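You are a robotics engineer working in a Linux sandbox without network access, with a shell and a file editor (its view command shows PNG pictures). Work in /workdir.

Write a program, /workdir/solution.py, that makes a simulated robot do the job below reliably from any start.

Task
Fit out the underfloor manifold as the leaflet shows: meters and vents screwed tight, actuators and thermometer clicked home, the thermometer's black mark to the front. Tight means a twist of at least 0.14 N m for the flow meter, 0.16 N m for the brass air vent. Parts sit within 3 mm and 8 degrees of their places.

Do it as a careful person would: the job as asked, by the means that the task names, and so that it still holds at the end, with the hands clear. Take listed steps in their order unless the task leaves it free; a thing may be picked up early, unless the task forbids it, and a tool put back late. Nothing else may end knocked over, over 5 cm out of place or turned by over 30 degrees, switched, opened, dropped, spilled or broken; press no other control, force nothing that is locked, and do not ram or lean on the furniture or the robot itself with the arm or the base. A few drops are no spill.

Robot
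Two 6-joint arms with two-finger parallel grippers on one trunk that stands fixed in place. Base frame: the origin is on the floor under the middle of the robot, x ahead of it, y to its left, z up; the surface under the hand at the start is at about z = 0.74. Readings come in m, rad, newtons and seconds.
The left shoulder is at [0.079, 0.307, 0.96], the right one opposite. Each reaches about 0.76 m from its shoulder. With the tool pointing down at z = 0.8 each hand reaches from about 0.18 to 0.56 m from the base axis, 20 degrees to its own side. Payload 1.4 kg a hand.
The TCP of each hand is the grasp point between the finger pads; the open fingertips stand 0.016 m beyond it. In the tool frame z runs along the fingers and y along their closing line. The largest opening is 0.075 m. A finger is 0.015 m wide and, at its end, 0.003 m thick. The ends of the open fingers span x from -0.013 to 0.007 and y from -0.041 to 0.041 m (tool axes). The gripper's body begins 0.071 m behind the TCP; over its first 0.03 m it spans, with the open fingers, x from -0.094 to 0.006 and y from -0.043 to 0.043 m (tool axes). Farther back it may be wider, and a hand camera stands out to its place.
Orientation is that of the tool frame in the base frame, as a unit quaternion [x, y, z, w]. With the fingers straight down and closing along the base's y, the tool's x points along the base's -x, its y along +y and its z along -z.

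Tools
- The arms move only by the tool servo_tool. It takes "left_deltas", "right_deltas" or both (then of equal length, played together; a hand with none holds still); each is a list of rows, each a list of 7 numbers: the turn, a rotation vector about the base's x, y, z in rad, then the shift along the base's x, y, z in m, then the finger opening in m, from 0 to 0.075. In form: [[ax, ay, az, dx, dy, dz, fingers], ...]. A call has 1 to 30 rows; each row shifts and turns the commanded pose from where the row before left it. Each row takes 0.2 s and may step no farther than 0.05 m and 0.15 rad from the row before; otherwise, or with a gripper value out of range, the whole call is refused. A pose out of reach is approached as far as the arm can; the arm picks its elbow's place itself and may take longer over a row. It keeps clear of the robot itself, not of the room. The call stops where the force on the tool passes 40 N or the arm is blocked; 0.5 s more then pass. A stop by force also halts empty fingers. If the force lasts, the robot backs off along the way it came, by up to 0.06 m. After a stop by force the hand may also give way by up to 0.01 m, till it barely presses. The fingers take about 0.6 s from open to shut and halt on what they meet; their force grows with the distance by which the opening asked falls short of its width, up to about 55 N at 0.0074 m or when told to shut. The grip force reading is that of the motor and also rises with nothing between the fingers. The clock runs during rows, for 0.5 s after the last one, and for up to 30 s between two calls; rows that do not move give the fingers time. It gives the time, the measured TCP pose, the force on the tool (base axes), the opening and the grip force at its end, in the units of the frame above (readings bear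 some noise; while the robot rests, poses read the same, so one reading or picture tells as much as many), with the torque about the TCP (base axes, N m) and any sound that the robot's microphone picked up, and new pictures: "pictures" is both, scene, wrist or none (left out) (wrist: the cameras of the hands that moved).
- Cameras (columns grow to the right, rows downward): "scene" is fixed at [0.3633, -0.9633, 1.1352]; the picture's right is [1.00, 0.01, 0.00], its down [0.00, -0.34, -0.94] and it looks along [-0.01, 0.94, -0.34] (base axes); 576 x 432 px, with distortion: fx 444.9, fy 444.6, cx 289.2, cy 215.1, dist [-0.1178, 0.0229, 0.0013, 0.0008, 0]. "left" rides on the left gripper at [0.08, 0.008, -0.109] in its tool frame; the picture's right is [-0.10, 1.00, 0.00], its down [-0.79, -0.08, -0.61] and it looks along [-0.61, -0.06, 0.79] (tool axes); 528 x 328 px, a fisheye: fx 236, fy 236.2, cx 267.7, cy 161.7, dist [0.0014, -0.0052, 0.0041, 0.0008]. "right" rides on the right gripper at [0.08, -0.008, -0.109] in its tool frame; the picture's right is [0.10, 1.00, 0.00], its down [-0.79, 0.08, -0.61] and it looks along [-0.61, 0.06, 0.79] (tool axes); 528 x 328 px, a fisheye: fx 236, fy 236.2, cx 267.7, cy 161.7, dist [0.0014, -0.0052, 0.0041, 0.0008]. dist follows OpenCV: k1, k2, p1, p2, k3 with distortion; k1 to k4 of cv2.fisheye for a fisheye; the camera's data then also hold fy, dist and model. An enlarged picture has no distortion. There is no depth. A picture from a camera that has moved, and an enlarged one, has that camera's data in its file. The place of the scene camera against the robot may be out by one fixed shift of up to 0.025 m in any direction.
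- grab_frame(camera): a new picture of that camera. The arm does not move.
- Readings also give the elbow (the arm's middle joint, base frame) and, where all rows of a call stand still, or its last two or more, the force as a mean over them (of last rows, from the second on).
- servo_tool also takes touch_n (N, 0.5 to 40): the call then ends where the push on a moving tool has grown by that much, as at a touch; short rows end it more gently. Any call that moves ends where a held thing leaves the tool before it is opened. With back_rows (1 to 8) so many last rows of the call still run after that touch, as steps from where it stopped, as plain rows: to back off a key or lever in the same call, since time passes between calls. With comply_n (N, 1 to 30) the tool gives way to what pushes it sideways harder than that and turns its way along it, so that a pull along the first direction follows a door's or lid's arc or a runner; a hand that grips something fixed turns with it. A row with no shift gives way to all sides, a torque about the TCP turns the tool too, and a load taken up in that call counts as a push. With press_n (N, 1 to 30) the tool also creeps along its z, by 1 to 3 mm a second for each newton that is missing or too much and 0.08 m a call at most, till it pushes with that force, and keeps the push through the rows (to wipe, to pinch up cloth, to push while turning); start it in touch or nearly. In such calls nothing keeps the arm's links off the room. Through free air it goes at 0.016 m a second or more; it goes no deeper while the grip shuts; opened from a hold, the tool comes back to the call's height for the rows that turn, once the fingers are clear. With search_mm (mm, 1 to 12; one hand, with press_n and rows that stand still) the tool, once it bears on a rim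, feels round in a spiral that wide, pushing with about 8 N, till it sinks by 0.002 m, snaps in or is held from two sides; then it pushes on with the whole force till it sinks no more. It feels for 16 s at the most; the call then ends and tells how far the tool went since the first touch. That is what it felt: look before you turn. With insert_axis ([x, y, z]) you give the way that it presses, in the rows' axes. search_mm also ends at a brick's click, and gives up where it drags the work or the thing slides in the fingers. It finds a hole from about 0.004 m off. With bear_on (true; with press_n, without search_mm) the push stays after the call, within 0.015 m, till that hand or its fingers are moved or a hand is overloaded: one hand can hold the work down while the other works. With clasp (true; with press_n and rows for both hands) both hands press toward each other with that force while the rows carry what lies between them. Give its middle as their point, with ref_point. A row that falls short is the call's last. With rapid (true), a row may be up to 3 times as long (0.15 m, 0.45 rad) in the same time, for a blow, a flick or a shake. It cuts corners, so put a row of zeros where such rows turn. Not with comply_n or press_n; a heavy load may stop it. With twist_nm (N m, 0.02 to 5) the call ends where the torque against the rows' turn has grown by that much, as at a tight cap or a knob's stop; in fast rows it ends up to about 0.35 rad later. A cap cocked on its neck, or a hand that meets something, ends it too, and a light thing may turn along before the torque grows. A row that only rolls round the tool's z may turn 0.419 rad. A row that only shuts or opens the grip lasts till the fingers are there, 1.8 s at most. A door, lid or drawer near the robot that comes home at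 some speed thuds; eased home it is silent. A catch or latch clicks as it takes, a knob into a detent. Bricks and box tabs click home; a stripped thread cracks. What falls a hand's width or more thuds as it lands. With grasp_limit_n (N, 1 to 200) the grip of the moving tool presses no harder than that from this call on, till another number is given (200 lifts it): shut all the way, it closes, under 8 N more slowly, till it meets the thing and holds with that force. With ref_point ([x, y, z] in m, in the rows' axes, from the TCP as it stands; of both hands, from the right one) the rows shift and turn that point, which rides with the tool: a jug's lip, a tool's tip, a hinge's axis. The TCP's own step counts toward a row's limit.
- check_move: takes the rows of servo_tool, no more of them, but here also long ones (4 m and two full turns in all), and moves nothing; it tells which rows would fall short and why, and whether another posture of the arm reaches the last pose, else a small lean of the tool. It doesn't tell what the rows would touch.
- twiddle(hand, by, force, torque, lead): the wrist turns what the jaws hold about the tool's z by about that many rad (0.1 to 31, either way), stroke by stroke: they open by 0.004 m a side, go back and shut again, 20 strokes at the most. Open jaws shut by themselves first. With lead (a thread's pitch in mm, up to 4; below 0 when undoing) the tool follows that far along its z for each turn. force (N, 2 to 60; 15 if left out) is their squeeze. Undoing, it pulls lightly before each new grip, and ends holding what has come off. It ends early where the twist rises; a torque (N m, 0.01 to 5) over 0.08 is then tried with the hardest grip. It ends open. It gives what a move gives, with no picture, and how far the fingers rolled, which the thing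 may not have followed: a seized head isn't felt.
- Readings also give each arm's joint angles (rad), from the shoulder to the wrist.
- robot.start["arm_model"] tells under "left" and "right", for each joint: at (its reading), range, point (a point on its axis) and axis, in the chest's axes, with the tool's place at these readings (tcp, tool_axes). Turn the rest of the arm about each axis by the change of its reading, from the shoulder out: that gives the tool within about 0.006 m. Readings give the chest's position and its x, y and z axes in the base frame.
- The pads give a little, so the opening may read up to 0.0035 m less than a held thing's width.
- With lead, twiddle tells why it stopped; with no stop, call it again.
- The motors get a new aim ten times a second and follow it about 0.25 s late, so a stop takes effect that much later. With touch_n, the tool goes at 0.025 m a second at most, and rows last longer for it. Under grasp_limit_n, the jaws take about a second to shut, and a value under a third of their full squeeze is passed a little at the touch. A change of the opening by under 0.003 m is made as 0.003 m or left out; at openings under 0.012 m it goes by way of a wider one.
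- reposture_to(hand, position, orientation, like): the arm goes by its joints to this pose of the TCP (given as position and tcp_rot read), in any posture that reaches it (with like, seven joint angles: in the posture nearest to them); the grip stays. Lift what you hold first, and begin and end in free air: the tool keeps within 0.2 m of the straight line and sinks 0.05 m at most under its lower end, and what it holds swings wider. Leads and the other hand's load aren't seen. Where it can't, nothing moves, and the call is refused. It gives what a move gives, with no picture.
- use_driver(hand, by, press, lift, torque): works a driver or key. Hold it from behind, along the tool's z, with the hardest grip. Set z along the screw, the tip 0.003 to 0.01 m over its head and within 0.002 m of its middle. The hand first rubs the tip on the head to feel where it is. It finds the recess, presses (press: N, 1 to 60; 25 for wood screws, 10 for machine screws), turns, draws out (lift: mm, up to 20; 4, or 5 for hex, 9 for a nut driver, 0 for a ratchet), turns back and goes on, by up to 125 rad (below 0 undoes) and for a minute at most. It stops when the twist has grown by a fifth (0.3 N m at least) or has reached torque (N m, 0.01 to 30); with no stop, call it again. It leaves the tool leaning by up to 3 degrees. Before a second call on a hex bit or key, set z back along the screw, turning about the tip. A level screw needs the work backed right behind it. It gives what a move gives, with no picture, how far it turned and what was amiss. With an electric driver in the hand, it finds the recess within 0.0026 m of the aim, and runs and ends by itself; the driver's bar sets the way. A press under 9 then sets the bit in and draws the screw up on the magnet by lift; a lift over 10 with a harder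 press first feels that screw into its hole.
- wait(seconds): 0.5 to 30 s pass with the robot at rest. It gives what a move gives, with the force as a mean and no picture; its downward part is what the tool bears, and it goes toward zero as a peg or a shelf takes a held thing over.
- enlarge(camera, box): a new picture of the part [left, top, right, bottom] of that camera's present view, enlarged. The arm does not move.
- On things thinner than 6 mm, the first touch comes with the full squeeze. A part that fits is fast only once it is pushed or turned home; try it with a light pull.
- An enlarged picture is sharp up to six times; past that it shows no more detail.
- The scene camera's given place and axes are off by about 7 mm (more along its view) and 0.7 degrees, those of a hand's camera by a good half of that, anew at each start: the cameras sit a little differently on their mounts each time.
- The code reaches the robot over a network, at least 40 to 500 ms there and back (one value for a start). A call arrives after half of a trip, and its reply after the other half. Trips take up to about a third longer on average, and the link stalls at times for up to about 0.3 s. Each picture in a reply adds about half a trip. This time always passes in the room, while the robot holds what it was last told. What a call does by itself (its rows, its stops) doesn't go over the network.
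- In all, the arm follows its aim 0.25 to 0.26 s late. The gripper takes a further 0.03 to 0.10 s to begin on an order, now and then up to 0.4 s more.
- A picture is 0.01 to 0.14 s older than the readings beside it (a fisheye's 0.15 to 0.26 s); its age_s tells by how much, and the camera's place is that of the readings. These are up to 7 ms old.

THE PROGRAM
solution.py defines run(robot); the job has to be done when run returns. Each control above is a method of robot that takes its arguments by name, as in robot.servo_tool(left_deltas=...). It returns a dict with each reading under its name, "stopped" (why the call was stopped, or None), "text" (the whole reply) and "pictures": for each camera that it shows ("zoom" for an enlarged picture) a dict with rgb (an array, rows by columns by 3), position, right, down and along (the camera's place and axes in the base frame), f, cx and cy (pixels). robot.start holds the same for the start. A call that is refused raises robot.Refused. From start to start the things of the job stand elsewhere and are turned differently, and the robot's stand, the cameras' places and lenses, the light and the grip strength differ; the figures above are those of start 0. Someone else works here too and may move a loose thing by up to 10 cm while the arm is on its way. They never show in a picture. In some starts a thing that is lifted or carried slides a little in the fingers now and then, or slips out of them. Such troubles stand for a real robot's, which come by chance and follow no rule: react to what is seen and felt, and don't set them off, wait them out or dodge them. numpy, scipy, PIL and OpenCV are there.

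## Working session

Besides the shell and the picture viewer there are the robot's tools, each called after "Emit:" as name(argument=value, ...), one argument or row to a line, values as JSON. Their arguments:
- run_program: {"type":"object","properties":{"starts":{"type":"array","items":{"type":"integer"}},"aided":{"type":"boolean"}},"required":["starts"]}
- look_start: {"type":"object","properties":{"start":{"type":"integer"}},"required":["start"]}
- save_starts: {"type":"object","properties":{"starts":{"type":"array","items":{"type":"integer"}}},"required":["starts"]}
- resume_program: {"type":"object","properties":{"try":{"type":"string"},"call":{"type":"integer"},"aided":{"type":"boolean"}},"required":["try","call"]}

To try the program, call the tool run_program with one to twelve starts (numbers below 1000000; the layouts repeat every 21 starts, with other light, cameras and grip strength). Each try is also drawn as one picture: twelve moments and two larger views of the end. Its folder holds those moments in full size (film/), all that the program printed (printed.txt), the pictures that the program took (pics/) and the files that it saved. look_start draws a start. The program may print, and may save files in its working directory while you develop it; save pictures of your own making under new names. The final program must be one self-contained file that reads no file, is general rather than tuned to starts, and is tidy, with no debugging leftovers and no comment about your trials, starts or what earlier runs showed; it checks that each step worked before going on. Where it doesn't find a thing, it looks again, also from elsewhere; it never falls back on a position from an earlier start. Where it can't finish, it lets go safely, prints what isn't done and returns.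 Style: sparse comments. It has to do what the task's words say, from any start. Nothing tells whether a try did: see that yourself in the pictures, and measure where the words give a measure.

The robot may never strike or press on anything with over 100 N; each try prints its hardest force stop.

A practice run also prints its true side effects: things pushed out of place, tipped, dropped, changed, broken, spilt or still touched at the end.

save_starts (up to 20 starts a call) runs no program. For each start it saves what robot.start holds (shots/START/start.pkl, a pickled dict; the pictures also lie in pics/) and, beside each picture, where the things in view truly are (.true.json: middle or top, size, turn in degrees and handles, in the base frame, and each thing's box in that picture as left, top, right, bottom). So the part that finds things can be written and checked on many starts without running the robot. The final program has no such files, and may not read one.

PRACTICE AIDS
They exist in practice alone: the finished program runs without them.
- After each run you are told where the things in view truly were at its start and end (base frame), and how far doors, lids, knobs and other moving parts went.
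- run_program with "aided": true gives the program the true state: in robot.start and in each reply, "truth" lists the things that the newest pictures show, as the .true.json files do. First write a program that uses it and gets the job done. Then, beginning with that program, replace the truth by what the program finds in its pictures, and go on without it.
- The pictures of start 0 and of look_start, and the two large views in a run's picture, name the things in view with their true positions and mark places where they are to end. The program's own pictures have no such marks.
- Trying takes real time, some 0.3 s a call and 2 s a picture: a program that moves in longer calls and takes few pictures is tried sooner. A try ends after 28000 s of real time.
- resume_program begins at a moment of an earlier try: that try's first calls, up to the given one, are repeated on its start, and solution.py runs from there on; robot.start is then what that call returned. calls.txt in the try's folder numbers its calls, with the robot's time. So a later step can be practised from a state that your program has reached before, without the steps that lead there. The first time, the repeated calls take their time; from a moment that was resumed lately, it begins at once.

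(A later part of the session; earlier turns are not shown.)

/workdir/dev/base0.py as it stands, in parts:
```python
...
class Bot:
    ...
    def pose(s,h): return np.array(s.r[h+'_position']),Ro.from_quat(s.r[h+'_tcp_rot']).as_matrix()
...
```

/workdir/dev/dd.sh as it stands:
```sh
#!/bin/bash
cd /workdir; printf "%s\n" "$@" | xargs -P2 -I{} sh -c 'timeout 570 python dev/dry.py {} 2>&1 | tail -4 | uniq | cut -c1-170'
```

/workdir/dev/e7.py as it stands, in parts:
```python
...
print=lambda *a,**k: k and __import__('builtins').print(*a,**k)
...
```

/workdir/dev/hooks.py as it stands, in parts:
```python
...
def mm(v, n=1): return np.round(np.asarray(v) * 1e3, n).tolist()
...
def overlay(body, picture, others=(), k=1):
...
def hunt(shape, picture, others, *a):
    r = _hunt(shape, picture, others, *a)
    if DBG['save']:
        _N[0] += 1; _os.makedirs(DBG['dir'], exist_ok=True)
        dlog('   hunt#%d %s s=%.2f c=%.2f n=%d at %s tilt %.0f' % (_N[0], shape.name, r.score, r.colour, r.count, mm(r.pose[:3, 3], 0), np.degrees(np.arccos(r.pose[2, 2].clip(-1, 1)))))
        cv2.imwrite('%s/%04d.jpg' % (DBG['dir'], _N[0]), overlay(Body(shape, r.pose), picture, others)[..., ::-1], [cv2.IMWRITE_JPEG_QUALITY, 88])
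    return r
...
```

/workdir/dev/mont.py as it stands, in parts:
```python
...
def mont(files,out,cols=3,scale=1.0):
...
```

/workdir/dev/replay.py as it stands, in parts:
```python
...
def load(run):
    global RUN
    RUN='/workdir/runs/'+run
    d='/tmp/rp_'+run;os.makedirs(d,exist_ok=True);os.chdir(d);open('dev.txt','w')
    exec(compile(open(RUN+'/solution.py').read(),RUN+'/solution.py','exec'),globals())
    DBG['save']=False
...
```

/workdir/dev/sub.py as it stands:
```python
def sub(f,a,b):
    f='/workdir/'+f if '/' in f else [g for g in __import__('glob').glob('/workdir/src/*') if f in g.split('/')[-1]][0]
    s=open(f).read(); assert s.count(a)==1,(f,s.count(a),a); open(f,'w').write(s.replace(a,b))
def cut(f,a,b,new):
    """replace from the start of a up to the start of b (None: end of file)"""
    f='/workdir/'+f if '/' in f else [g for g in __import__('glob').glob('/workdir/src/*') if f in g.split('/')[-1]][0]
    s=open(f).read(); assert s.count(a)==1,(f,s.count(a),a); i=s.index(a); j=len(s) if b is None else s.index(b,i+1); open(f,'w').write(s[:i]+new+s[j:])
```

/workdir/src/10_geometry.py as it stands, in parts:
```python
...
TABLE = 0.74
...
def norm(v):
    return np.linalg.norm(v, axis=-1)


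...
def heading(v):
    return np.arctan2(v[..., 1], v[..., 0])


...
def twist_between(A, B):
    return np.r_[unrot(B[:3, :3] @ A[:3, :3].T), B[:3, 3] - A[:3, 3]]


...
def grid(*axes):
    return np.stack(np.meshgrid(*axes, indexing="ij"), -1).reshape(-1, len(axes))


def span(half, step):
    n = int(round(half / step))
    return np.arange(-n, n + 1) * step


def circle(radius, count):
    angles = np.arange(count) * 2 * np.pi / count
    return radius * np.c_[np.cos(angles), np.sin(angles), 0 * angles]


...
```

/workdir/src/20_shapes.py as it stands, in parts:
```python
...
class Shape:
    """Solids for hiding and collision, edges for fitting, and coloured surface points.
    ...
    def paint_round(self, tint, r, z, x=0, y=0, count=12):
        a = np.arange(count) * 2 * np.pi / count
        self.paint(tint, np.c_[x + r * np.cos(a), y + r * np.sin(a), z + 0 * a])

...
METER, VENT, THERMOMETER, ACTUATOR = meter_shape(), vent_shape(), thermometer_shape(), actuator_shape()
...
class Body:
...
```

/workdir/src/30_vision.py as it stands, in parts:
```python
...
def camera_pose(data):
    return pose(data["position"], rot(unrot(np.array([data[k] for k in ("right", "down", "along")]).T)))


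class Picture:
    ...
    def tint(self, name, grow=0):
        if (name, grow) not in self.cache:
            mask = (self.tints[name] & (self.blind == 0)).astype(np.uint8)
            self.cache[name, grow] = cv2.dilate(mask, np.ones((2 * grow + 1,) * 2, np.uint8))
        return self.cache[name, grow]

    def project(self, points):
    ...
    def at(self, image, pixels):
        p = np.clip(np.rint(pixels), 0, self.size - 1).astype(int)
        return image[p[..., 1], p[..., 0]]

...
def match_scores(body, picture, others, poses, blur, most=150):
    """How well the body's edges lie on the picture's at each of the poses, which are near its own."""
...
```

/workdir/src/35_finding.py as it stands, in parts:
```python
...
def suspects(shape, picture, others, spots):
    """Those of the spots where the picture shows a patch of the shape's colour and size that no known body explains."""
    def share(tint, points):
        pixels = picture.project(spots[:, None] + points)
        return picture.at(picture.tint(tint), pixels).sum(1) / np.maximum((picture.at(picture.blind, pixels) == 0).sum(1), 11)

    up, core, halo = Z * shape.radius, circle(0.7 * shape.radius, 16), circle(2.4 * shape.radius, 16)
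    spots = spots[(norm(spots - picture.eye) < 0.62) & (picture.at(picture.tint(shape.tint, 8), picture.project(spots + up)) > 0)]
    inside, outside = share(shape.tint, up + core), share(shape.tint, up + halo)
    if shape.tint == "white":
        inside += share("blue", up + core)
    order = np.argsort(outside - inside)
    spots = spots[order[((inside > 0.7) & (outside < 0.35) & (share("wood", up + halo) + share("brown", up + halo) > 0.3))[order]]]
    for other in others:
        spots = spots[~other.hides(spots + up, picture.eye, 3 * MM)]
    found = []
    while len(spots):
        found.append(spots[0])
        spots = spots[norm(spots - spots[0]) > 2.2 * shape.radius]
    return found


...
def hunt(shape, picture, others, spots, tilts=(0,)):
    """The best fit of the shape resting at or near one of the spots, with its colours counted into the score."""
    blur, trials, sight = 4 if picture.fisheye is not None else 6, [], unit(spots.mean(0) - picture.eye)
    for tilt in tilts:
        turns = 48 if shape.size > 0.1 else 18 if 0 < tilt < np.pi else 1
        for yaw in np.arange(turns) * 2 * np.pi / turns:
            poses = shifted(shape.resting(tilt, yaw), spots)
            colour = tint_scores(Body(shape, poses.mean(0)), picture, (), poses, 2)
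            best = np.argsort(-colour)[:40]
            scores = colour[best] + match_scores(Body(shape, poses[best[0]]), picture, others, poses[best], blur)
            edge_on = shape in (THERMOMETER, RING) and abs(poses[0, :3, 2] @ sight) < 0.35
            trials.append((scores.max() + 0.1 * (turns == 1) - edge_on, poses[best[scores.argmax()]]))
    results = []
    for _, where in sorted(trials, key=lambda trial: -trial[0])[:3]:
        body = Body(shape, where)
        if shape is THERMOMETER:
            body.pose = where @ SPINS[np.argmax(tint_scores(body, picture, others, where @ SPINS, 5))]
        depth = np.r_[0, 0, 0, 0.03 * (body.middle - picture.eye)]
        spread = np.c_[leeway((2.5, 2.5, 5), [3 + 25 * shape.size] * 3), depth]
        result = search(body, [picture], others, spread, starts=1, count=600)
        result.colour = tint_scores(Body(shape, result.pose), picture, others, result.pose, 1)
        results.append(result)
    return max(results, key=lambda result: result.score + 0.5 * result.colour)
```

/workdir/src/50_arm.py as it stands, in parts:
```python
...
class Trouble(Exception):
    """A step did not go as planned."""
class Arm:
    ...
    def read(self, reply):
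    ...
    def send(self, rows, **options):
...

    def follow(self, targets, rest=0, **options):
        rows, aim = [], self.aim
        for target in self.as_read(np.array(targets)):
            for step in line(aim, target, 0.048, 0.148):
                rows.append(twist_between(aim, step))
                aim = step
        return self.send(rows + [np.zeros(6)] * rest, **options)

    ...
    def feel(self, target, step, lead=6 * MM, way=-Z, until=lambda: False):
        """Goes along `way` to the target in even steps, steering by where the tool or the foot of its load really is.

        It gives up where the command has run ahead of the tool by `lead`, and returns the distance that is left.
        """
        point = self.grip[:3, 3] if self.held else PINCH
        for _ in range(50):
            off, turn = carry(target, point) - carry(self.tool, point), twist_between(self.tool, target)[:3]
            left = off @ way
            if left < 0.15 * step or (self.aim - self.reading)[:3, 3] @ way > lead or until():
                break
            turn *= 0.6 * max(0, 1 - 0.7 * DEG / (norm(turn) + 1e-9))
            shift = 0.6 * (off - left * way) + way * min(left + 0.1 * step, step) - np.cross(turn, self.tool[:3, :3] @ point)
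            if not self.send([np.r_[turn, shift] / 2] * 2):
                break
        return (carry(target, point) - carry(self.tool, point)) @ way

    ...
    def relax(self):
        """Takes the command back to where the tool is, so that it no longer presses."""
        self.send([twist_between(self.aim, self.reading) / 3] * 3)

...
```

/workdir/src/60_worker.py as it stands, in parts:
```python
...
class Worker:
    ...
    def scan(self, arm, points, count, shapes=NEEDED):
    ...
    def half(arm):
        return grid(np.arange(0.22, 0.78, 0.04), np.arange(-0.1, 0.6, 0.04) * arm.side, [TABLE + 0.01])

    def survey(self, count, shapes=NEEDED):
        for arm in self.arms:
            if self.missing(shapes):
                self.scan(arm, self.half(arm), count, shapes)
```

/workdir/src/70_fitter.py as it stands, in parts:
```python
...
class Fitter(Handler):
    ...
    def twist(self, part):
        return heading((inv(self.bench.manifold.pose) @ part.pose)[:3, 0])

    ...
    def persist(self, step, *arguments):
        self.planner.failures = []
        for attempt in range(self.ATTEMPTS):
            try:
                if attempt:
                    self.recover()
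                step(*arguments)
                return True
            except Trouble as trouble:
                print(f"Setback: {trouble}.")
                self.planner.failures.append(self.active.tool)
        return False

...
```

```bash
cd /workdir && sed -n 1440,1475p runs/021_start16/calls.txt | cut -c1-160; grep -n "def thermometer_shape" -A22 src/20_shapes.py; cat dev/mont.py; cat dev/ht.py
```

```text
1440 2462.6 s servo_tool
1441 2463.0 s enlarge
1442 2463.5 s enlarge
1443 2464.0 s enlarge
1444 2466.1 s servo_tool
1445 2468.9 s wait
1446 2469.2 s grab_frame
1447 2469.7 s enlarge
1448 2473.5 s servo_tool
1449 2474.9 s servo_tool
1450 2476.4 s servo_tool
1451 2478.4 s servo_tool
1452 2480.7 s servo_tool
1453 2481.1 s grab_frame
1454 2481.5 s grab_frame
1455 2482.2 s enlarge
1456 2483.1 s enlarge
1457 2484.0 s enlarge
1458 2488.5 s servo_tool
1459 2488.8 s grab_frame
1460 2489.3 s grab_frame
1461 2490.5 s enlarge
1462 2493.9 s servo_tool
1463 2494.3 s grab_frame
1464 2494.7 s grab_frame
1465 2495.7 s enlarge
1466 2496.6 s enlarge
1467 2499.8 s servo_tool
1468 2503.5 s servo_tool
1469 2503.8 s grab_frame
1470 2504.3 s grab_frame
1471 2505.5 s enlarge
1472 2506.3 s enlarge
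1473 2507.3 s enlarge
1474 2508.2 s enlarge
1475 2509.2 s enlarge
188:def thermometer_shape():
189-    s = Shape("thermometer", "white", (180, 50, 90), (29, 23))
190-    s.cylinder(3, 0, 20, sides=6)
191-    s.cylinder(19.94, 20, 32.1, sides=5)
192-    s.cylinder(18.5, 32, 33)
193-    for r, z in ((3, 0), (19.94, 20), (19.94, 32.1), (18.88, 33)):
194-        s.ring(r, z)
195-    s.rectangle(-5, 5, -12.78, -8.5, 33.25, step=1)
196-    for r in (13.57, 16.6):
197-        s.outline([(r * np.cos(a), r * np.sin(a), 33.25) for a in np.linspace(-25, 205, 24) * DEG], closed=False)
198-    s.paint_round("white", 6, 33)
199-    s.paint_round("white", 13, 20, count=18)
200-    s.paint("red", [(15 * np.cos(a), 15 * np.sin(a), 33) for a in np.array([-10, 30, 70]) * DEG])
201-    s.paint("blue", [(-15 * np.cos(a), 15 * np.sin(a), 33) for a in np.array([-10, 30, 70]) * DEG])
202-    return s.finish()
203-
204-
205-def sleeve_shape(name, tint, r, bore, height):
206-    s = Shape(name, tint, (0, 90), (10.5, 13))
207-    s.cylinder(r, 0, height, sides=6)
208-    for z in (0.1, height - 0.1):
209-        s.ring(r, z)
210-        s.ring(bore, z)
import sys,glob
from PIL import Image, ImageDraw
def mont(files,out,cols=3,scale=1.0):
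    ims=[Image.open(f) if isinstance(f,str) else Image.fromarray(f) for f in files]
    ims=[i.convert('RGB').resize((int(i.width*scale),int(i.height*scale)),Image.LANCZOS) for i in ims]
    rows=[ims[i:i+cols] for i in range(0,len(ims),cols)]
    W=Image.new('RGB',(max(sum(i.width for i in r) for r in rows),sum(max(i.height for i in r) for r in rows)))
    y=0;k=0
    for r in rows:
        x=0
        for i in r:
            W.paste(i,(x,y))
            if isinstance(files[k],str): ImageDraw.Draw(W).text((x+2,y+2),files[k].split('/')[-1],fill=(255,255,0))
            x+=i.width;k+=1
        y+=max(i.height for i in r)
    W.save(out)
if __name__=='__main__':
    mont(sys.argv[3:],'/workdir/pics/m.png',int(sys.argv[1]),float(sys.argv[2]))
exec(open('/workdir/dev/ld.py').read())
run_,shape,z=sys.argv[1],eval(sys.argv[2]),float(sys.argv[3]);calls=[int(c) for c in sys.argv[5:]];ims=[]
f=open('/workdir/runs/%s/log.pkl'%run_,'rb')
for i in range(max(calls)+1):
    n,k,r=pickle.load(f)
    if i==0 or i in calls:
        for p in r['pictures'].values(): p['rgb']=cv2.imdecode(p['rgb'],1)
    if i==0:
        class R: start=r
        F=Fitter(R)
    if i in calls:
        d=r['pictures']['zoom'];pic=Picture(d,camera_pose(d),F.arms[k['camera']=='left'].cast);spot=pic.at_height(pic.size/2,z+shape.radius)-Z*shape.radius
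        res=hunt(shape,pic,[],spot+grid(span(.03,.003),span(.03,.003),[0]),eval(sys.argv[4]) or shape.tilts)
        print(i,'s %.2f c %.2f tilt %.0f'%(res.score,res.colour,np.degrees(np.arccos(res.pose[2,2]))))
        cv2.imwrite('/tmp/h%d.jpg'%i,overlay(Body(shape,res.pose),pic)[...,::-1])
```

```bash
cd /workdir && cat dev/ld.py; cat > dev/frames.py <<'E'
import sys,pickle,cv2,numpy as np
run_=sys.argv[1];calls=[int(c) for c in sys.argv[2:]]
f=open('/workdir/runs/%s/log.pkl'%run_,'rb')
for i in range(max(calls)+1):
    n,k,r=pickle.load(f)
    if i in calls:
        for c,p in r['pictures'].items(): cv2.imwrite('/tmp/f%d.png'%i,cv2.imdecode(p['rgb'],1)[...,::-1])
E
python dev/frames.py 021_start16 1447 1454 1460 1464 && python dev/mont.py 2 1 /tmp/f1447.png /tmp/f1454.png /tmp/f1460.png /tmp/f1464.png
```

```text
import resource;resource.setrlimit(resource.RLIMIT_DATA,(2500<<20,2500<<20))
import glob,sys
sys.path.insert(0,'/workdir/dev')
from mont import mont
for _f in sorted(glob.glob('/workdir/src/*.py'))+['/workdir/dev/hooks.py']: exec(compile(open(_f).read(),_f,'exec'))
DBG['save']=False;DBG['log']='/dev/stdout'
import pickle,time,json
```

View /workdir/pics/m.png

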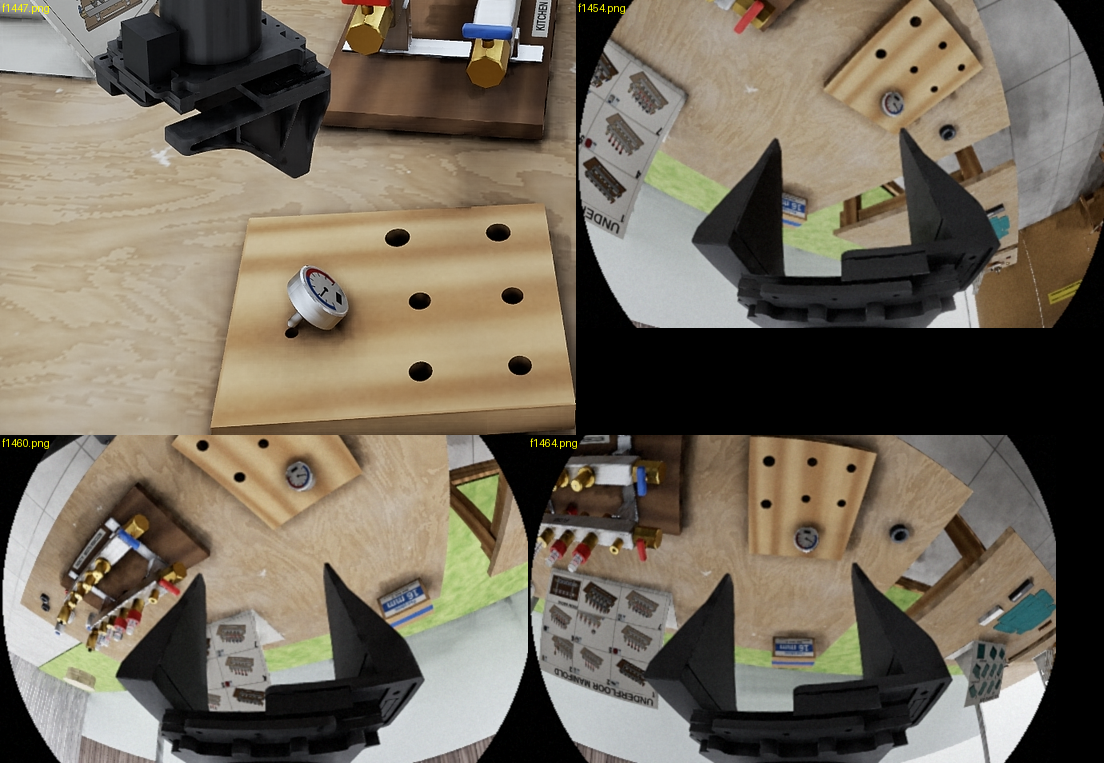

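```bash
cd /workdir && grep -n "def tint" -B12 -A28 src/30_vision.py; cat > /tmp/t1.py <<'E'
exec(open('/workdir/dev/ld.py').read())
f=open('/workdir/runs/021_start16/log.pkl','rb');calls=[1454,1460,1464]
for i in range(max(calls)+1):
    n,k,r=pickle.load(f)
    if i==0 or i in calls:
        for p in r['pictures'].values(): p['rgb']=cv2.imdecode(p['rgb'],1)
    if i==0:
        class R: start=r
        F=Fitter(R)
    if i in calls:
        d=r['pictures']['left'];pic=Picture(d,camera_pose(d),F.arms[1].cast)
        spots=np.array([.457,.498,TABLE+.02])+grid(span(.05,.005),span(.05,.005),[0]);shape=THERMOMETER
        def share(tint, points):
            pixels = pic.project(spots[:, None] + points)
            return pic.at(pic.tint(tint), pixels).sum(1) / 16
        up, core, halo = Z * shape.radius, circle(0.7 * shape.radius, 16), circle(2.4 * shape.radius, 16)
        ins=share('white',up+core)+share('blue',up+core);b=np.argmax(ins)
        print(i,mm(spots[b],0),[(t,share(t,up+core)[b],share(t,up+halo)[b]) for t in('white','blue','red','wood','brown','grey')],len(suspects(shape,pic,[],spots)))
        x,y=pic.project(spots[b]+up).astype(int);sl=np.s_[max(0,y-40):y+40,x-40:x+40]
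        cv2.imwrite('/tmp/g%d.png'%i,np.hstack([pic.rgb[sl][...,::-1].astype(np.uint8)]+[np.dstack([pic.tint(t)[sl]*255]*3).astype(np.uint8) for t in('white','wood')]))
E
python /tmp/t1.py; python dev/mont.py 1 4 /tmp/g14*.png
```

```text
25-    def eye(self):
26-        return self.camera[:3, 3]
27-
28-    @cached_property
29-    def channels(self):
30-        """Brightness, yellowness and redness, with the camera's cast and exposure evened out."""
31-        usual = np.median(np.r_[self.rgb[::4, ::4, 1][self.blind[::4, ::4] == 0], 125])
32-        gain = self.cast * np.clip(125 / (usual + 1), 0.75, 1.5)
33-        r, g, b = cv2.split(cv2.GaussianBlur(self.rgb * gain.astype(np.float32), (0, 0), 0.65 * self.soft))
34-        return cv2.merge([0.3 * r + 0.59 * g + 0.11 * b, (r + g) / 2 - b, r - g])
35-
36-    @cached_property
37:    def tints(self):
38-        light, yellow, red = cv2.split(self.channels)
39-        a, b = red / (light + 30), (yellow - red / 2) / (light + 30)
40-        neutral, warm = (a + b < 0.14) & (a + b > -0.3), (a + b > 0.16) & (a < 0.36) & (b < 0.32)
41-        return {"white": neutral & (light > 90), "grey": neutral & (light < 135), "blue": a + b < -0.3,
42-                "red": (a > 0.5) & (b < 0.22), "brass": (b > 0.2) & (b > 1.6 * a) | (b > 0.32),
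43-                "brown": warm & (light < 85) & (a > 0.17), "pine": warm & (light > 70) & (a + b > 0.37), "wood": warm & (light > 62) & (a > 0.04)}
44-
45:    def tint(self, name, grow=0):
46-        if (name, grow) not in self.cache:
47-            mask = (self.tints[name] & (self.blind == 0)).astype(np.uint8)
48-            self.cache[name, grow] = cv2.dilate(mask, np.ones((2 * grow + 1,) * 2, np.uint8))
49-        return self.cache[name, grow]
50-
51-    def project(self, points):
52-        p = (points - self.eye) @ self.camera[:3, :3]
53-        if self.fisheye is None:
54-            return p[..., :2] / np.maximum(p[..., 2:], 1e-4) * self.f + self.centre
55-        r = np.maximum(norm(p[..., :2]), 1e-12)
56-        angle = np.arctan2(r, p[..., 2])
57-        bent = angle * np.polyval([*self.fisheye[::-1], 1], angle ** 2)
58-        return p[..., :2] * (bent / r)[..., None] * self.f + self.centre
59-
60-    def at_height(self, pixels, z):
61-        """The points at this height that the pixels show."""
62-        p = (np.asarray(pixels, float) - self.centre) / self.f
63-        depth = np.ones_like(p[..., :1])
64-        if self.fisheye is not None:
65-            angle = bent = np.maximum(norm(p), 1e-9)[..., None]
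66-            for _ in range(3):
67-                angle = bent / np.polyval([*self.fisheye[::-1], 1], angle ** 2)
68-            p, depth = p * np.sin(angle) / bent, np.cos(angle)
69-        rays = np.concatenate([p, depth], -1) @ self.camera[:3, :3].T
70-        return self.eye + rays * (z - self.eye[2]) / np.minimum(rays[..., 2:], -1e-3)
71-
72-    def at(self, image, pixels):
73-        p = np.clip(np.rint(pixels), 0, self.size - 1).astype(int)
1454 [462.0, 508.0, 760.0] [('white', np.float64(0.5625), np.float64(0.0)), ('blue', np.float64(0.0), np.float64(0.0)), ('red', np.float64(0.0), np.float64(0.0)), ('wood', np.float64(0.0625), np.float64(1.0)), ('brown', np.float64(0.0625), np.float64(0.0)), ('grey', np.float64(0.6875), np.float64(0.0))] 0
1460 [462.0, 498.0, 760.0] [('white', np.float64(0.4375), np.float64(0.0)), ('blue', np.float64(0.0), np.float64(0.0)), ('red', np.float64(0.0), np.float64(0.0)), ('wood', np.float64(0.0), np.float64(1.0)), ('brown', np.float64(0.125), np.float64(0.0)), ('grey', np.float64(0.6875), np.float64(0.0))] 0
1464 [457.0, 503.0, 760.0] [('white', np.float64(0.5), np.float64(0.0)), ('blue', np.float64(0.0), np.float64(0.0)), ('red', np.float64(0.0), np.float64(0.0)), ('wood', np.float64(0.125), np.float64(1.0)), ('brown', np.float64(0.0), np.float64(0.0)), ('grey', np.float64(0.875), np.float64(0.0))] 0
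```

View /workdir/pics/m.png

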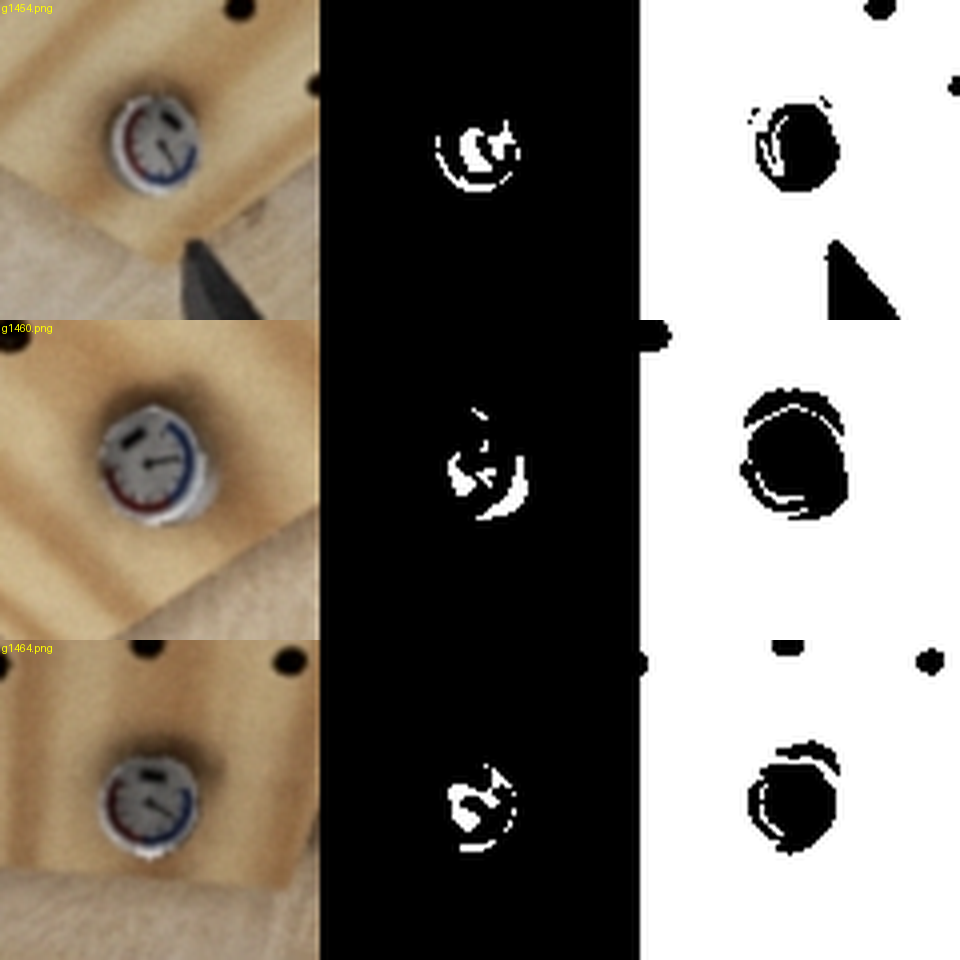

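```bash
cd /workdir && python - <<'E'
exec(open('dev/sub.py').read())
sub('30_','''return {"white": neutral & (light > 90), "grey": neutral & (light < 135), "blue": a + b < -0.3,
                "red"''','''return {"white": neutral & (light > 90), "pale": neutral & (light > 62), "grey": neutral & (light < 135),
                "blue": a + b < -0.3, "red"''')
sub('20_','Shape("thermometer", "white"','Shape("thermometer", "pale"')
sub('20_','''    s.paint_round("white", 6, 33)
    s.paint_round("white", 13, 20, count=18)''','''    s.paint_round("pale", 6, 33)
    s.paint_round("pale", 13, 20, count=18)''')
sub('35_','''    if shape.tint == "white":
        inside += share("blue", up + core)
''','''    if shape.tint == "white":
        inside += share("blue", up + core)
    if shape is THERMOMETER:
        inside = 0.3 * inside + 0.8 * share(shape.tint, up + 0.6 * core)
''')
E
grep -n '"white"' src/*.py; cat >> /tmp/t1.py <<'E'
        for spot in suspects(shape,pic,[],spots):
            res=hunt(shape,pic,[],spot+grid(span(.03,.003),span(.03,.003),[0]),shape.tilts)
            print('   ',mm(spot,0),'s %.2f c %.2f tilt %.0f'%(res.score,res.colour,np.degrees(np.arccos(res.pose[2,2]))))
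E
python /tmp/t1.py | cut -c1-120; grep -h "hunt.* thermometer" runs/0{18,21}_*/dev.txt | awk '{split($4,a,"=");if(a[2]>0.4)print}' | head -30;grep -l "hunt.* thermometer s=0.[4-9]" runs/0*/dev.txt
```

```text
src/20_shapes.py:126:        s.paint("white", [(x - 27.5, 48, 100), (x + 29, -48, 75)])
src/20_shapes.py:131:    s.paint("white", [(x, -83, 18) for x in (-80, 20, 80)] + [(x, -48, 75) for x in (-150, -130, -110)])
src/20_shapes.py:167:    s.paint_round("white", 7.2, 43)
src/20_shapes.py:168:    s.paint_round("white", 7.2, 58)
src/20_shapes.py:217:    s = Shape("actuator", "white", (0, 93, 180), (22, 30), (8, 37))
src/20_shapes.py:226:        s.paint_round("white", r, z)
src/30_vision.py:41:        return {"white": neutral & (light > 90), "pale": neutral & (light > 62), "grey": neutral & (light < 135),
src/35_finding.py:42:    if shape.tint == "white":
1454 [462.0, 508.0, 760.0] [('white', np.float64(0.5625), np.float64(0.0)), ('blue', np.float64(0.0), np.float64(0.0)), 
    [457.0, 503.0, 760.0] s 0.44 c 0.81 tilt 90
1460 [462.0, 498.0, 760.0] [('white', np.float64(0.4375), np.float64(0.0)), ('blue', np.float64(0.0), np.float64(0.0)), 
    [457.0, 498.0, 760.0] s 0.39 c 1.00 tilt 90
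1464 [457.0, 503.0, 760.0] [('white', np.float64(0.5), np.float64(0.0)), ('blue', np.float64(0.0), np.float64(0.0)), ('r
    [447.0, 493.0, 760.0] s 0.44 c 0.88 tilt 90
[2647]    hunt#1148 thermometer s=0.45 c=0.67 n=215 at [729.0, 116.0, 760.0] tilt 100
[2653]    hunt#1152 thermometer s=0.46 c=0.67 n=143 at [291.0, 696.0, 761.0] tilt 91
[2661]    hunt#1158 thermometer s=0.47 c=0.67 n=208 at [750.0, 110.0, 759.0] tilt 98
[2673]    hunt#1167 thermometer s=0.46 c=0.67 n=257 at [504.0, -240.0, 763.0] tilt 90
[2675]    hunt#1169 thermometer s=0.69 c=0.67 n=108 at [713.0, -273.0, 760.0] tilt 89
[2676]    hunt#1170 thermometer s=0.53 c=0.67 n=235 at [701.0, -12.0, 738.0] tilt 45
[2684]    hunt#1176 thermometer s=0.49 c=0.67 n=256 at [575.0, -229.0, 761.0] tilt 90
[2685]    hunt#1177 thermometer s=0.52 c=0.50 n=142 at [751.0, 154.0, 743.0] tilt 50
[2687]    hunt#1179 thermometer s=0.47 c=0.67 n=219 at [739.0, 1.0, 758.0] tilt 83
[2714]    hunt#1199 thermometer s=0.59 c=0.67 n=237 at [679.0, 120.0, 742.0] tilt 53
[2715]    hunt#1200 thermometer s=0.65 c=0.67 n=249 at [671.0, -20.0, 742.0] tilt 53
[2722]    hunt#1205 thermometer s=0.42 c=0.00 n=19 at [496.0, -208.0, 741.0] tilt 50
[2730]    hunt#1211 thermometer s=0.69 c=0.67 n=235 at [467.0, -365.0, 761.0] tilt 95
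[2740]    hunt#1218 thermometer s=0.54 c=0.67 n=234 at [445.0, 713.0, 741.0] tilt 51
[2747]    hunt#1224 thermometer s=0.47 c=0.67 n=201 at [571.0, 691.0, 743.0] tilt 59
[2755]    hunt#1230 thermometer s=0.62 c=0.67 n=240 at [749.0, 121.0, 759.0] tilt 93
[2756]    hunt#1231 thermometer s=0.62 c=0.67 n=237 at [764.0, 118.0, 759.0] tilt 93
[2757]    hunt#1232 thermometer s=0.48 c=0.67 n=218 at [711.0, -10.0, 761.0] tilt 96
[2761]    hunt#1234 thermometer s=0.63 c=0.67 n=232 at [751.0, 126.0, 757.0] tilt 89
[2763]    hunt#1236 thermometer s=0.43 c=0.67 n=180 at [702.0, -6.0, 763.0] tilt 93
[2764]    hunt#1237 thermometer s=0.64 c=0.67 n=230 at [768.0, 125.0, 756.0] tilt 89
[2777]    hunt#1247 thermometer s=0.47 c=0.67 n=245 at [754.0, 209.0, 743.0] tilt 50
[2792]    hunt#1258 thermometer s=0.48 c=0.44 n=236 at [584.0, -266.0, 763.0] tilt 88
[2793]    hunt#1259 thermometer s=0.54 c=0.67 n=249 at [671.0, -2.0, 740.0] tilt 48
[2799]    hunt#1262 thermometer s=0.48 c=0.67 n=236 at [759.0, 181.0, 757.0] tilt 84
[2805]    hunt#1266 thermometer s=0.62 c=0.71 n=161 at [735.0, 127.0, 760.0] tilt 87
[2811]    hunt#1270 thermometer s=0.62 c=0.67 n=249 at [742.0, 122.0, 758.0] tilt 93
[2812]    hunt#1271 thermometer s=0.63 c=0.67 n=246 at [770.0, 119.0, 757.0] tilt 93
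[2816]    hunt#1273 thermometer s=0.63 c=0.50 n=237 at [747.0, 141.0, 739.0] tilt 54
[2825]    hunt#1277 thermometer s=0.62 c=0.67 n=235 at [772.0, 126.0, 756.0] tilt 86
runs/018_start1/dev.txt
runs/018_start3/dev.txt
runs/019_start53/dev.txt
runs/021_start15/dev.txt
runs/021_start16/dev.txt
runs/021_start17/dev.txt
runs/021_start19/dev.txt
```

```bash
cd /workdir && cat > /tmp/t2.py <<'E'
exec(open('/workdir/dev/ld.py').read())
f=open('/workdir/runs/021_start16/log.pkl','rb');calls=[1447,1454,1460,1464];ims=[]
for i in range(max(calls)+1):
    n,k,r=pickle.load(f)
    if i==0 or i in calls:
        for p in r['pictures'].values(): p['rgb']=cv2.imdecode(p['rgb'],1)
    if i==0:
        class R: start=r
        F=Fitter(R)
    if i in calls:
        d=list(r['pictures'].values())[0];pic=Picture(d,camera_pose(d),F.arms[1].cast);shape=THERMOMETER
        spots=np.array([.457,.498,TABLE+.02])+grid(span(.05,.005),span(.05,.005),[0])
        for spot in suspects(shape,pic,[],spots)[:1]:
          for tilts in (shape.tilts,shape.tilts[1:2]):
            res=hunt(shape,pic,[],spot+grid(span(.03,.003),span(.03,.003),[0]),tilts)
            print(i,mm(spot,0),'s %.2f c %.2f tilt %.0f az %.0f'%(res.score,res.colour,np.degrees(np.arccos(res.pose[2,2])),np.degrees(heading(res.pose[:3,2]))))
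            o=overlay(Body(shape,res.pose),pic);k=o.shape[1]/pic.size[0];x,y=(pic.project(Body(shape,res.pose).middle)*k).astype(int);h=int(k*(50 if i==1447 else 25))
            ims.append(cv2.resize(o[max(0,y-h):y+h,x-h:x+h],(250,250)))
mont(ims[::2]+ims[1::2],'/workdir/pics/m.png',len(ims)//2)
E
python /tmp/t2.py; grep -n "def resting" -A10 src/20_shapes.py
```

```text
1454 [457.0, 503.0, 760.0] s 0.44 c 0.81 tilt 90 az 80
1454 [457.0, 503.0, 760.0] s 0.54 c 0.67 tilt 50 az -160
1460 [457.0, 498.0, 760.0] s 0.39 c 1.00 tilt 90 az 20
1460 [457.0, 498.0, 760.0] s 0.46 c 0.67 tilt 50 az -160
1464 [447.0, 493.0, 760.0] s 0.44 c 0.88 tilt 90 az 59
1464 [447.0, 493.0, 760.0] s 0.50 c 0.67 tilt 50 az -160
67:    def resting(self, tilt, yaw):
68-        """Its pose on a floor at z = 0, its middle over the origin."""
69-        R, c = about(Z, yaw) @ about(Y, tilt), self.cylinders
70-        lowest = (c[:, 2:4] * np.cos(tilt) - c[:, 4:] * np.sin(tilt)).min() if tilt else 0
71-        return pose((*-(R @ self.middle)[:2], -lowest), R)
72-
73-    def edges_from(self, eye):
74-        """Rows of point, tangent step and stripe flag, with the outlines of round sides as seen from eye."""
75-        b, rows = self.barrels, [self.edges]
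76-        to_eye = eye[:2] - b[:, :2]
77-        for side in (1, -1):
```

View /workdir/pics/m.png

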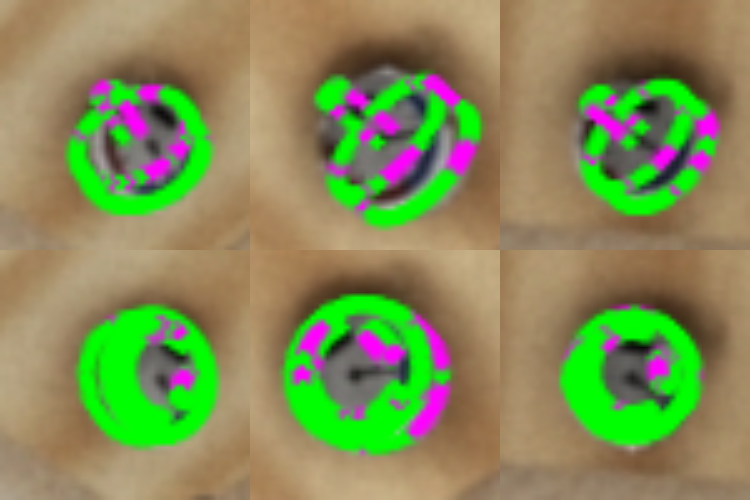

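```bash
cd /workdir && python - <<'E'
exec(open('dev/sub.py').read())
sub('35_','''            scores = colour[best] + match_scores(''','''            scores = colour[best].clip(0, plain) + match_scores(''')
sub('35_','''    for tilt in tilts:
        turns = 48''','''    plain = 2 / 3 if shape is THERMOMETER else 1  # the share of its colours that matches however it is spun
    for tilt in tilts:
        turns = 48''')
sub('35_','''    return max(results, key=lambda result: result.score + 0.5 * result.colour)''','''    return max(results, key=lambda result: result.score + 0.5 * min(result.colour, plain))''')
E
python /tmp/t2.py; for r in 021_start15 021_start17 021_start19 019_start53; do echo $r; grep -E "hunt.* thermometer s=0.([5-9]|4[2-9])|TRUTH.*|DROP thermo" runs/$r/dev.txt | grep -A3 -E "thermo" | cut -c1-140| head -12; done
```

```text
1454 [457.0, 503.0, 760.0] s 0.54 c 0.67 tilt 50 az -160
1454 [457.0, 503.0, 760.0] s 0.54 c 0.67 tilt 50 az -160
1460 [457.0, 498.0, 760.0] s 0.46 c 0.67 tilt 50 az -160
1460 [457.0, 498.0, 760.0] s 0.46 c 0.67 tilt 50 az -160
1464 [447.0, 493.0, 760.0] s 0.50 c 0.67 tilt 50 az -160
1464 [447.0, 493.0, 760.0] s 0.50 c 0.67 tilt 50 az -160
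021_start15
[1579] * DROP thermometer row 4 of 12 at [511.0, 242.0, 900.0]
[1581] * TRUTH [[525.0, 308.0, 775.0]]
[1593]    hunt#522 thermometer s=0.68 c=1.00 n=283 at [525.0, 320.0, 763.0] tilt 48
[1993] * TRUTH [[378.0, -452.0, 747.0], [342.0, -555.0, 747.0], [558.0, -457.0, 747.0], [440.0, -205.0, 747.0]]
[2069] * TRUTH [[435.0, 20.0, 765.0], [342.0, -555.0, 747.0], [440.0, -205.0, 747.0]]
[2226] * TRUTH [[435.0, 20.0, 765.0], [522.0, -216.0, 757.0]]
021_start17
[1322] * DROP thermometer row 4 of 13 at [520.0, 230.0, 886.0]
[1324] * TRUTH [[531.0, 310.0, 775.0]]
[1437]    hunt#543 thermometer s=0.68 c=0.83 n=262 at [520.0, 310.0, 763.0] tilt 47
[1568] * TRUTH [[445.0, 526.0, 747.0], [353.0, -309.0, 747.0], [290.0, -282.0, 747.0], [353.0, -394.0, 747.0]]
[1635] * TRUTH [[432.0, -284.0, 747.0], [290.0, -282.0, 747.0], [353.0, -394.0, 747.0]]
[1700] * TRUTH [[369.0, -200.0, 765.0], [353.0, -394.0, 747.0]]
021_start19
[1943] * DROP thermometer row 1 of 14 at [592.0, 448.0, 842.0]
[1945] * TRUTH [[593.0, 506.0, 761.0]]
[1954]    hunt#539 thermometer s=0.56 c=0.82 n=148 at [591.0, 508.0, 796.0] tilt 180
[1954]    hunt#540 thermometer s=0.70 c=1.00 n=278 at [590.0, 508.0, 745.0] tilt 0
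[2036] * TRUTH [[444.0, 3.0, 765.0], [673.0, -285.0, 747.0], [572.0, -322.0, 747.0], [447.0, -387.0, 747.0]]
[2119] * TRUTH [[673.0, -285.0, 747.0], [459.0, 134.0, 775.0]]
[2869] * TRUTH [[538.0, -417.0, 765.0]]
019_start53
[1057]    hunt#239 thermometer s=0.58 c=1.00 n=101 at [545.0, 393.0, 793.0] tilt 179
[1057]    hunt#240 thermometer s=0.69 c=1.00 n=277 at [543.0, 394.0, 744.0] tilt 0
```

```bash
cd /workdir && grep -n "def look_round" -A32 src_v2/70_fitter.py; cat src/10_geometry.py
```

```text
189:    def look_round(self):
190-        for arm in self.arms:
191-            self.find_manifold(arm)
192-            self.scan(arm, self.half(arm), 4)
193-
194-    def handy_shift(self):
195-        """The shift that brings the manifold within easy reach of both arms, as far as table and rack allow."""
196-        bench = self.bench
197-        shifts, rim = grid(span(0.22, 0.01), span(0.1, 0.01), [0]), carry(bench.manifold.pose, self.RIM)
198-        strain = (norm((bench.manifold.pose[:3, 3] + shifts - self.HANDY) * (1, 0.55, 0)) / 0.03) ** 2
199-        apart = min(0.03, bench.rack.distance(rim, 1).min())
200-        for shift in shifts[np.argsort(strain + 12 * norm(shifts) + 0.8 * shifts.any(1))]:
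201-            way = (rim + np.linspace(0, shift, 8)[:, None]).reshape(-1, 3)
202-            if not shift.any() or shift[0] <= 0 and bench.rack.distance(way, 1).min() >= apart and np.percentile(bench.inland(rim + shift), 15) > -0.02:
203-                return shift
204-
205-    def draw_near(self):
206-        bench = self.bench
207-        self.unload()
208-        for _ in range(20):
209-            shift = self.handy_shift()
210-            if not shift.any():
211-                return
212-            swept = [Body(MANIFOLD, shifted(bench.manifold.pose, s)) for s in np.linspace(0, shift, 4)]
213-            in_way = [p for p in bench.loose if any(body.covers(p.middle, p.shape.radius + 0.02) for body in swept[1:])
214-                      and (p.middle - bench.manifold.middle) @ shift > 0]
215-            if in_way:
216-                self.set_aside(self.easiest(in_way), swept)
217-            else:
218-                self.pull(shift)
219-
220-    def pull(self, shift):
221-        """Slides the manifold by the valve stud that best keeps it square to the robot."""
"""Fits out the underfloor manifold: meters, vents, collars, thermometer, rings, actuators."""
import copy
import itertools
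import re
from dataclasses import dataclass, replace
from functools import cached_property, lru_cache

import cv2
import numpy as np
from scipy.spatial.transform import Rotation

MM = 0.001
DEG = np.pi / 180
TABLE = 0.74
X, Y, Z = np.eye(3)


# ---------------------------------------------------------------- poses

def rot(vector):
    return Rotation.from_rotvec(np.reshape(vector, (-1, 3))).as_matrix().reshape(np.shape(vector) + (3,))


def unrot(matrix):
    return Rotation.from_matrix(matrix).as_rotvec()


def about(axis, angle):
    return rot(np.multiply.outer(angle, axis))


def norm(v):
    return np.linalg.norm(v, axis=-1)


def unit(v):
    return v / np.maximum(norm(v), 1e-12)[..., None]


def wrap(angle):
    return (angle + np.pi) % (2 * np.pi) - np.pi


def heading(v):
    return np.arctan2(v[..., 1], v[..., 0])


def pose(p=(0, 0, 0), R=np.eye(3)):
    p = np.asarray(p, float)
    T = np.zeros(np.broadcast_shapes(p.shape[:-1], R.shape[:-2]) + (4, 4))
    T[..., :3, :3], T[..., :3, 3], T[..., 3, 3] = R, p, 1
    return T


def inv(T):
    return np.linalg.inv(T)


def carry(T, points):
    """Points given in the frame T (or in each of many), in the outer frame."""
    points = np.asarray(points, float)
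    if points.ndim == 1:
        return T[..., :3, :3] @ points + T[..., :3, 3]
    return points @ np.swapaxes(T[..., :3, :3], -1, -2) + T[..., None, :3, 3]


def shifted(T, by):
    return pose(T[..., :3, 3] + by, T[..., :3, :3])


def swung(T, vector, centre):
    R = rot(vector)
    return pose(centre - R @ centre, R) @ T


def nudged(T, twist):
    return pose(T[..., :3, 3] + twist[..., 3:], rot(twist[..., :3]) @ T[..., :3, :3])


def twist_between(A, B):
    return np.r_[unrot(B[:3, :3] @ A[:3, :3].T), B[:3, 3] - A[:3, 3]]


def line(A, B, step, turn=0.13):
    twist = twist_between(A, B)
    n = max(1, int(np.ceil(max(norm(twist[:3]) / turn, norm(twist[3:]) / step))))
    return nudged(A, np.outer(np.arange(1, n + 1) / n, twist))


def grid(*axes):
    return np.stack(np.meshgrid(*axes, indexing="ij"), -1).reshape(-1, len(axes))


def span(half, step):
    n = int(round(half / step))
    return np.arange(-n, n + 1) * step


def circle(radius, count):
    angles = np.arange(count) * 2 * np.pi / count
    return radius * np.c_[np.cos(angles), np.sin(angles), 0 * angles]


def attitude(yaw, lean):
    """Tool axes with a level closing line, the fingers leaning from straight down toward yaw."""
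    return about(Z, yaw) @ about(Y, np.pi - lean)


# ---------------------------------------------------------------- arm kinematics

JOINT_LOW = np.array([-2.5, -1.535, 0.4, -1.535, -1.535, -2.059])
JOINT_HIGH = np.array([2.5, 2.059, 3.054, 1.535, 1.535, 2.059])
UPPER_ARM, FOREARM, ELBOW_BEND = 0.264, np.hypot(0.245, 0.06), np.arctan2(0.06, 0.245)
LINKS = np.array([[0.02, 0, 0], [0, 0, UPPER_ARM], [-0.06, 0, 0.245], [0, 0, 0.074], [0, 0, 0], [0.044, 0, 0.1663]])
JOINT_AXES = np.array([Z, Y, Y, Y, -X, Z])


def forward(base, q):
    """The tool's pose, and a point and the axis of each joint."""
    p, R, points, axes = base + np.zeros(q.shape[:-1] + (3,)), np.eye(3), [], []
    for i in range(6):
        R = R @ about(JOINT_AXES[i], q[..., i])
        points.append(p)
        axes.append(R @ JOINT_AXES[i])
        p = p + R @ LINKS[i]
    return pose(p, R), np.stack(points, -2), np.stack(axes, -2)


def jacobian(q):
    """Columns of the tool's twist for a turn of each joint."""
    T, points, axes = forward(0, q)
    return np.concatenate([axes, np.cross(axes, T[..., None, :3, 3] - points)], -1).swapaxes(-1, -2)


def inverse(base, T):
    """Joint angles for tool poses, and how much farther the arm could stretch."""
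    wrist = carry(T, -LINKS[5]) - base
    swing = heading(wrist)
    R = about(Z, -swing) @ T[..., :3, :3]
    pitch = np.arctan2(R[..., 0, 2], R[..., 2, 2]) % (2 * np.pi)
    side = np.arcsin(np.clip(R[..., 1, 2], -1, 1))
    out = norm(wrist[..., :2]) - LINKS[0, 0] - LINKS[3, 2] * np.sin(pitch)
    up = wrist[..., 2] - LINKS[3, 2] * np.cos(pitch)
    length = np.hypot(out, up)
    bend = np.arccos(np.clip((length ** 2 - UPPER_ARM ** 2 - FOREARM ** 2) / (2 * UPPER_ARM * FOREARM), -1, 1))
    shoulder = np.arctan2(out, up) - np.arctan2(FOREARM * np.sin(bend), UPPER_ARM + FOREARM * np.cos(bend))
    elbow = bend + ELBOW_BEND
    roll = heading((about(X, side) @ about(Y, -pitch) @ R)[..., 0])
    q = np.stack([swing, shoulder, elbow, pitch - shoulder - elbow, side, roll], -1)
    return q, UPPER_ARM + FOREARM - length
```

```bash
cd /workdir && python - <<'E'
exec(open('dev/sub.py').read())
sub('70_','''            self.scan(arm, self.half(arm), 4)

''','''            self.scan(arm, self.half(arm), 4)
        if not self.bench.rack:
            self.survey(10)
        if not self.bench.rack:
            raise Trouble("the rack is not to be seen")

''')
sub('70_','except Trouble as trouble:','except (Trouble, ValueError, IndexError) as trouble:')
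sub('50_','''            if not self.send([np.r_[turn, shift] / 2] * 2):''','''            if not self.stride(np.r_[turn, shift], 2):''')
sub('50_','''        self.send([twist_between(self.aim, self.reading) / 3] * 3)''','''        self.stride(twist_between(self.aim, self.reading), 3)''')
sub('50_','''    def follow(self, targets''','''    def stride(self, twist, rows):
        rows = max(rows, int(max(norm(twist[:3]) / 0.148, norm(twist[3:]) / 0.048)) + 1)
        return self.send([twist / rows] * rows)

    def follow(self, targets''')
s=open('src/30_vision.py').read();i=s.index('    def at_height');j=s.index('    def at(self');body=s[i:j]
open('src/30_vision.py','w').write(s[:i]+s[j:])
import textwrap
open('dev/ld.py','a').write('\n'+textwrap.dedent(body)+'Picture.at_height=at_height\n')
E
cat src/*.py > /tmp/all.py; python - <<'E'
import ast,re,collections
s=open('/tmp/all.py').read();t=ast.parse(s)
names=set()
for n in ast.walk(t):
    if isinstance(n,(ast.FunctionDef,ast.ClassDef)): names.add(n.name)
    if isinstance(n,ast.Name) and isinstance(n.ctx,ast.Store): names.add(n.id)
    if isinstance(n,ast.Attribute) and isinstance(n.ctx,ast.Store): names.add(n.attr)
    if isinstance(n,ast.alias): names.add(n.asname or n.name)
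    if isinstance(n,ast.arg): names.add(n.arg)
c=collections.Counter(re.findall(r'\w+',s))
print([n for n in names if c[n]<2])
for f in ast.walk(t):
    if isinstance(f,ast.FunctionDef):
        st={n.id for n in ast.walk(f) if isinstance(n,ast.Name) and isinstance(n.ctx,ast.Store)}|{a.arg for a in f.args.args};ld={n.id for n in ast.walk(f) if isinstance(n,ast.Name) and isinstance(n.ctx,ast.Load)}
        if st-ld-{'_','self'}: print(f.name,st-ld)
print(max(map(len,s.splitlines())),sum(len(l)>140 for l in s.splitlines()))
E
grep -n at_height dev/*.py | cut -c1-60; nproc; dev/dd.sh 1 4 9 11
```

```text
['nearest_arm']
154 8
dev/ht.py:12:        d=r['pictures']['zoom'];pic=Picture(d,c
dev/ld.py:9:def at_height(self, pixels, z):
dev/ld.py:21:Picture.at_height=at_height
dev/t3.py:17:            R=about(Z,90*DEG)@about(Y,90*DEG);T
dev/t3.py:18:        else: T=pose(p.at_height(u,TABLE+sh.mid
2
4 done 19 sim 1824 calls 1243 cpu 83 {'put_down': 4, 'TROUBLE': 0, 'LIMIT': 0}
1 done 19 sim 1887 calls 1298 cpu 98 {'put_down': 7, 'TROUBLE': 0, 'LIMIT': 0}
9 done 19 sim 1964 calls 1366 cpu 66 {'put_down': 8, 'TROUBLE': 0, 'LIMIT': 0}
11 done 19 sim 1795 calls 1232 cpu 58 {'put_down': 4, 'TROUBLE': 0, 'LIMIT': 0}
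```

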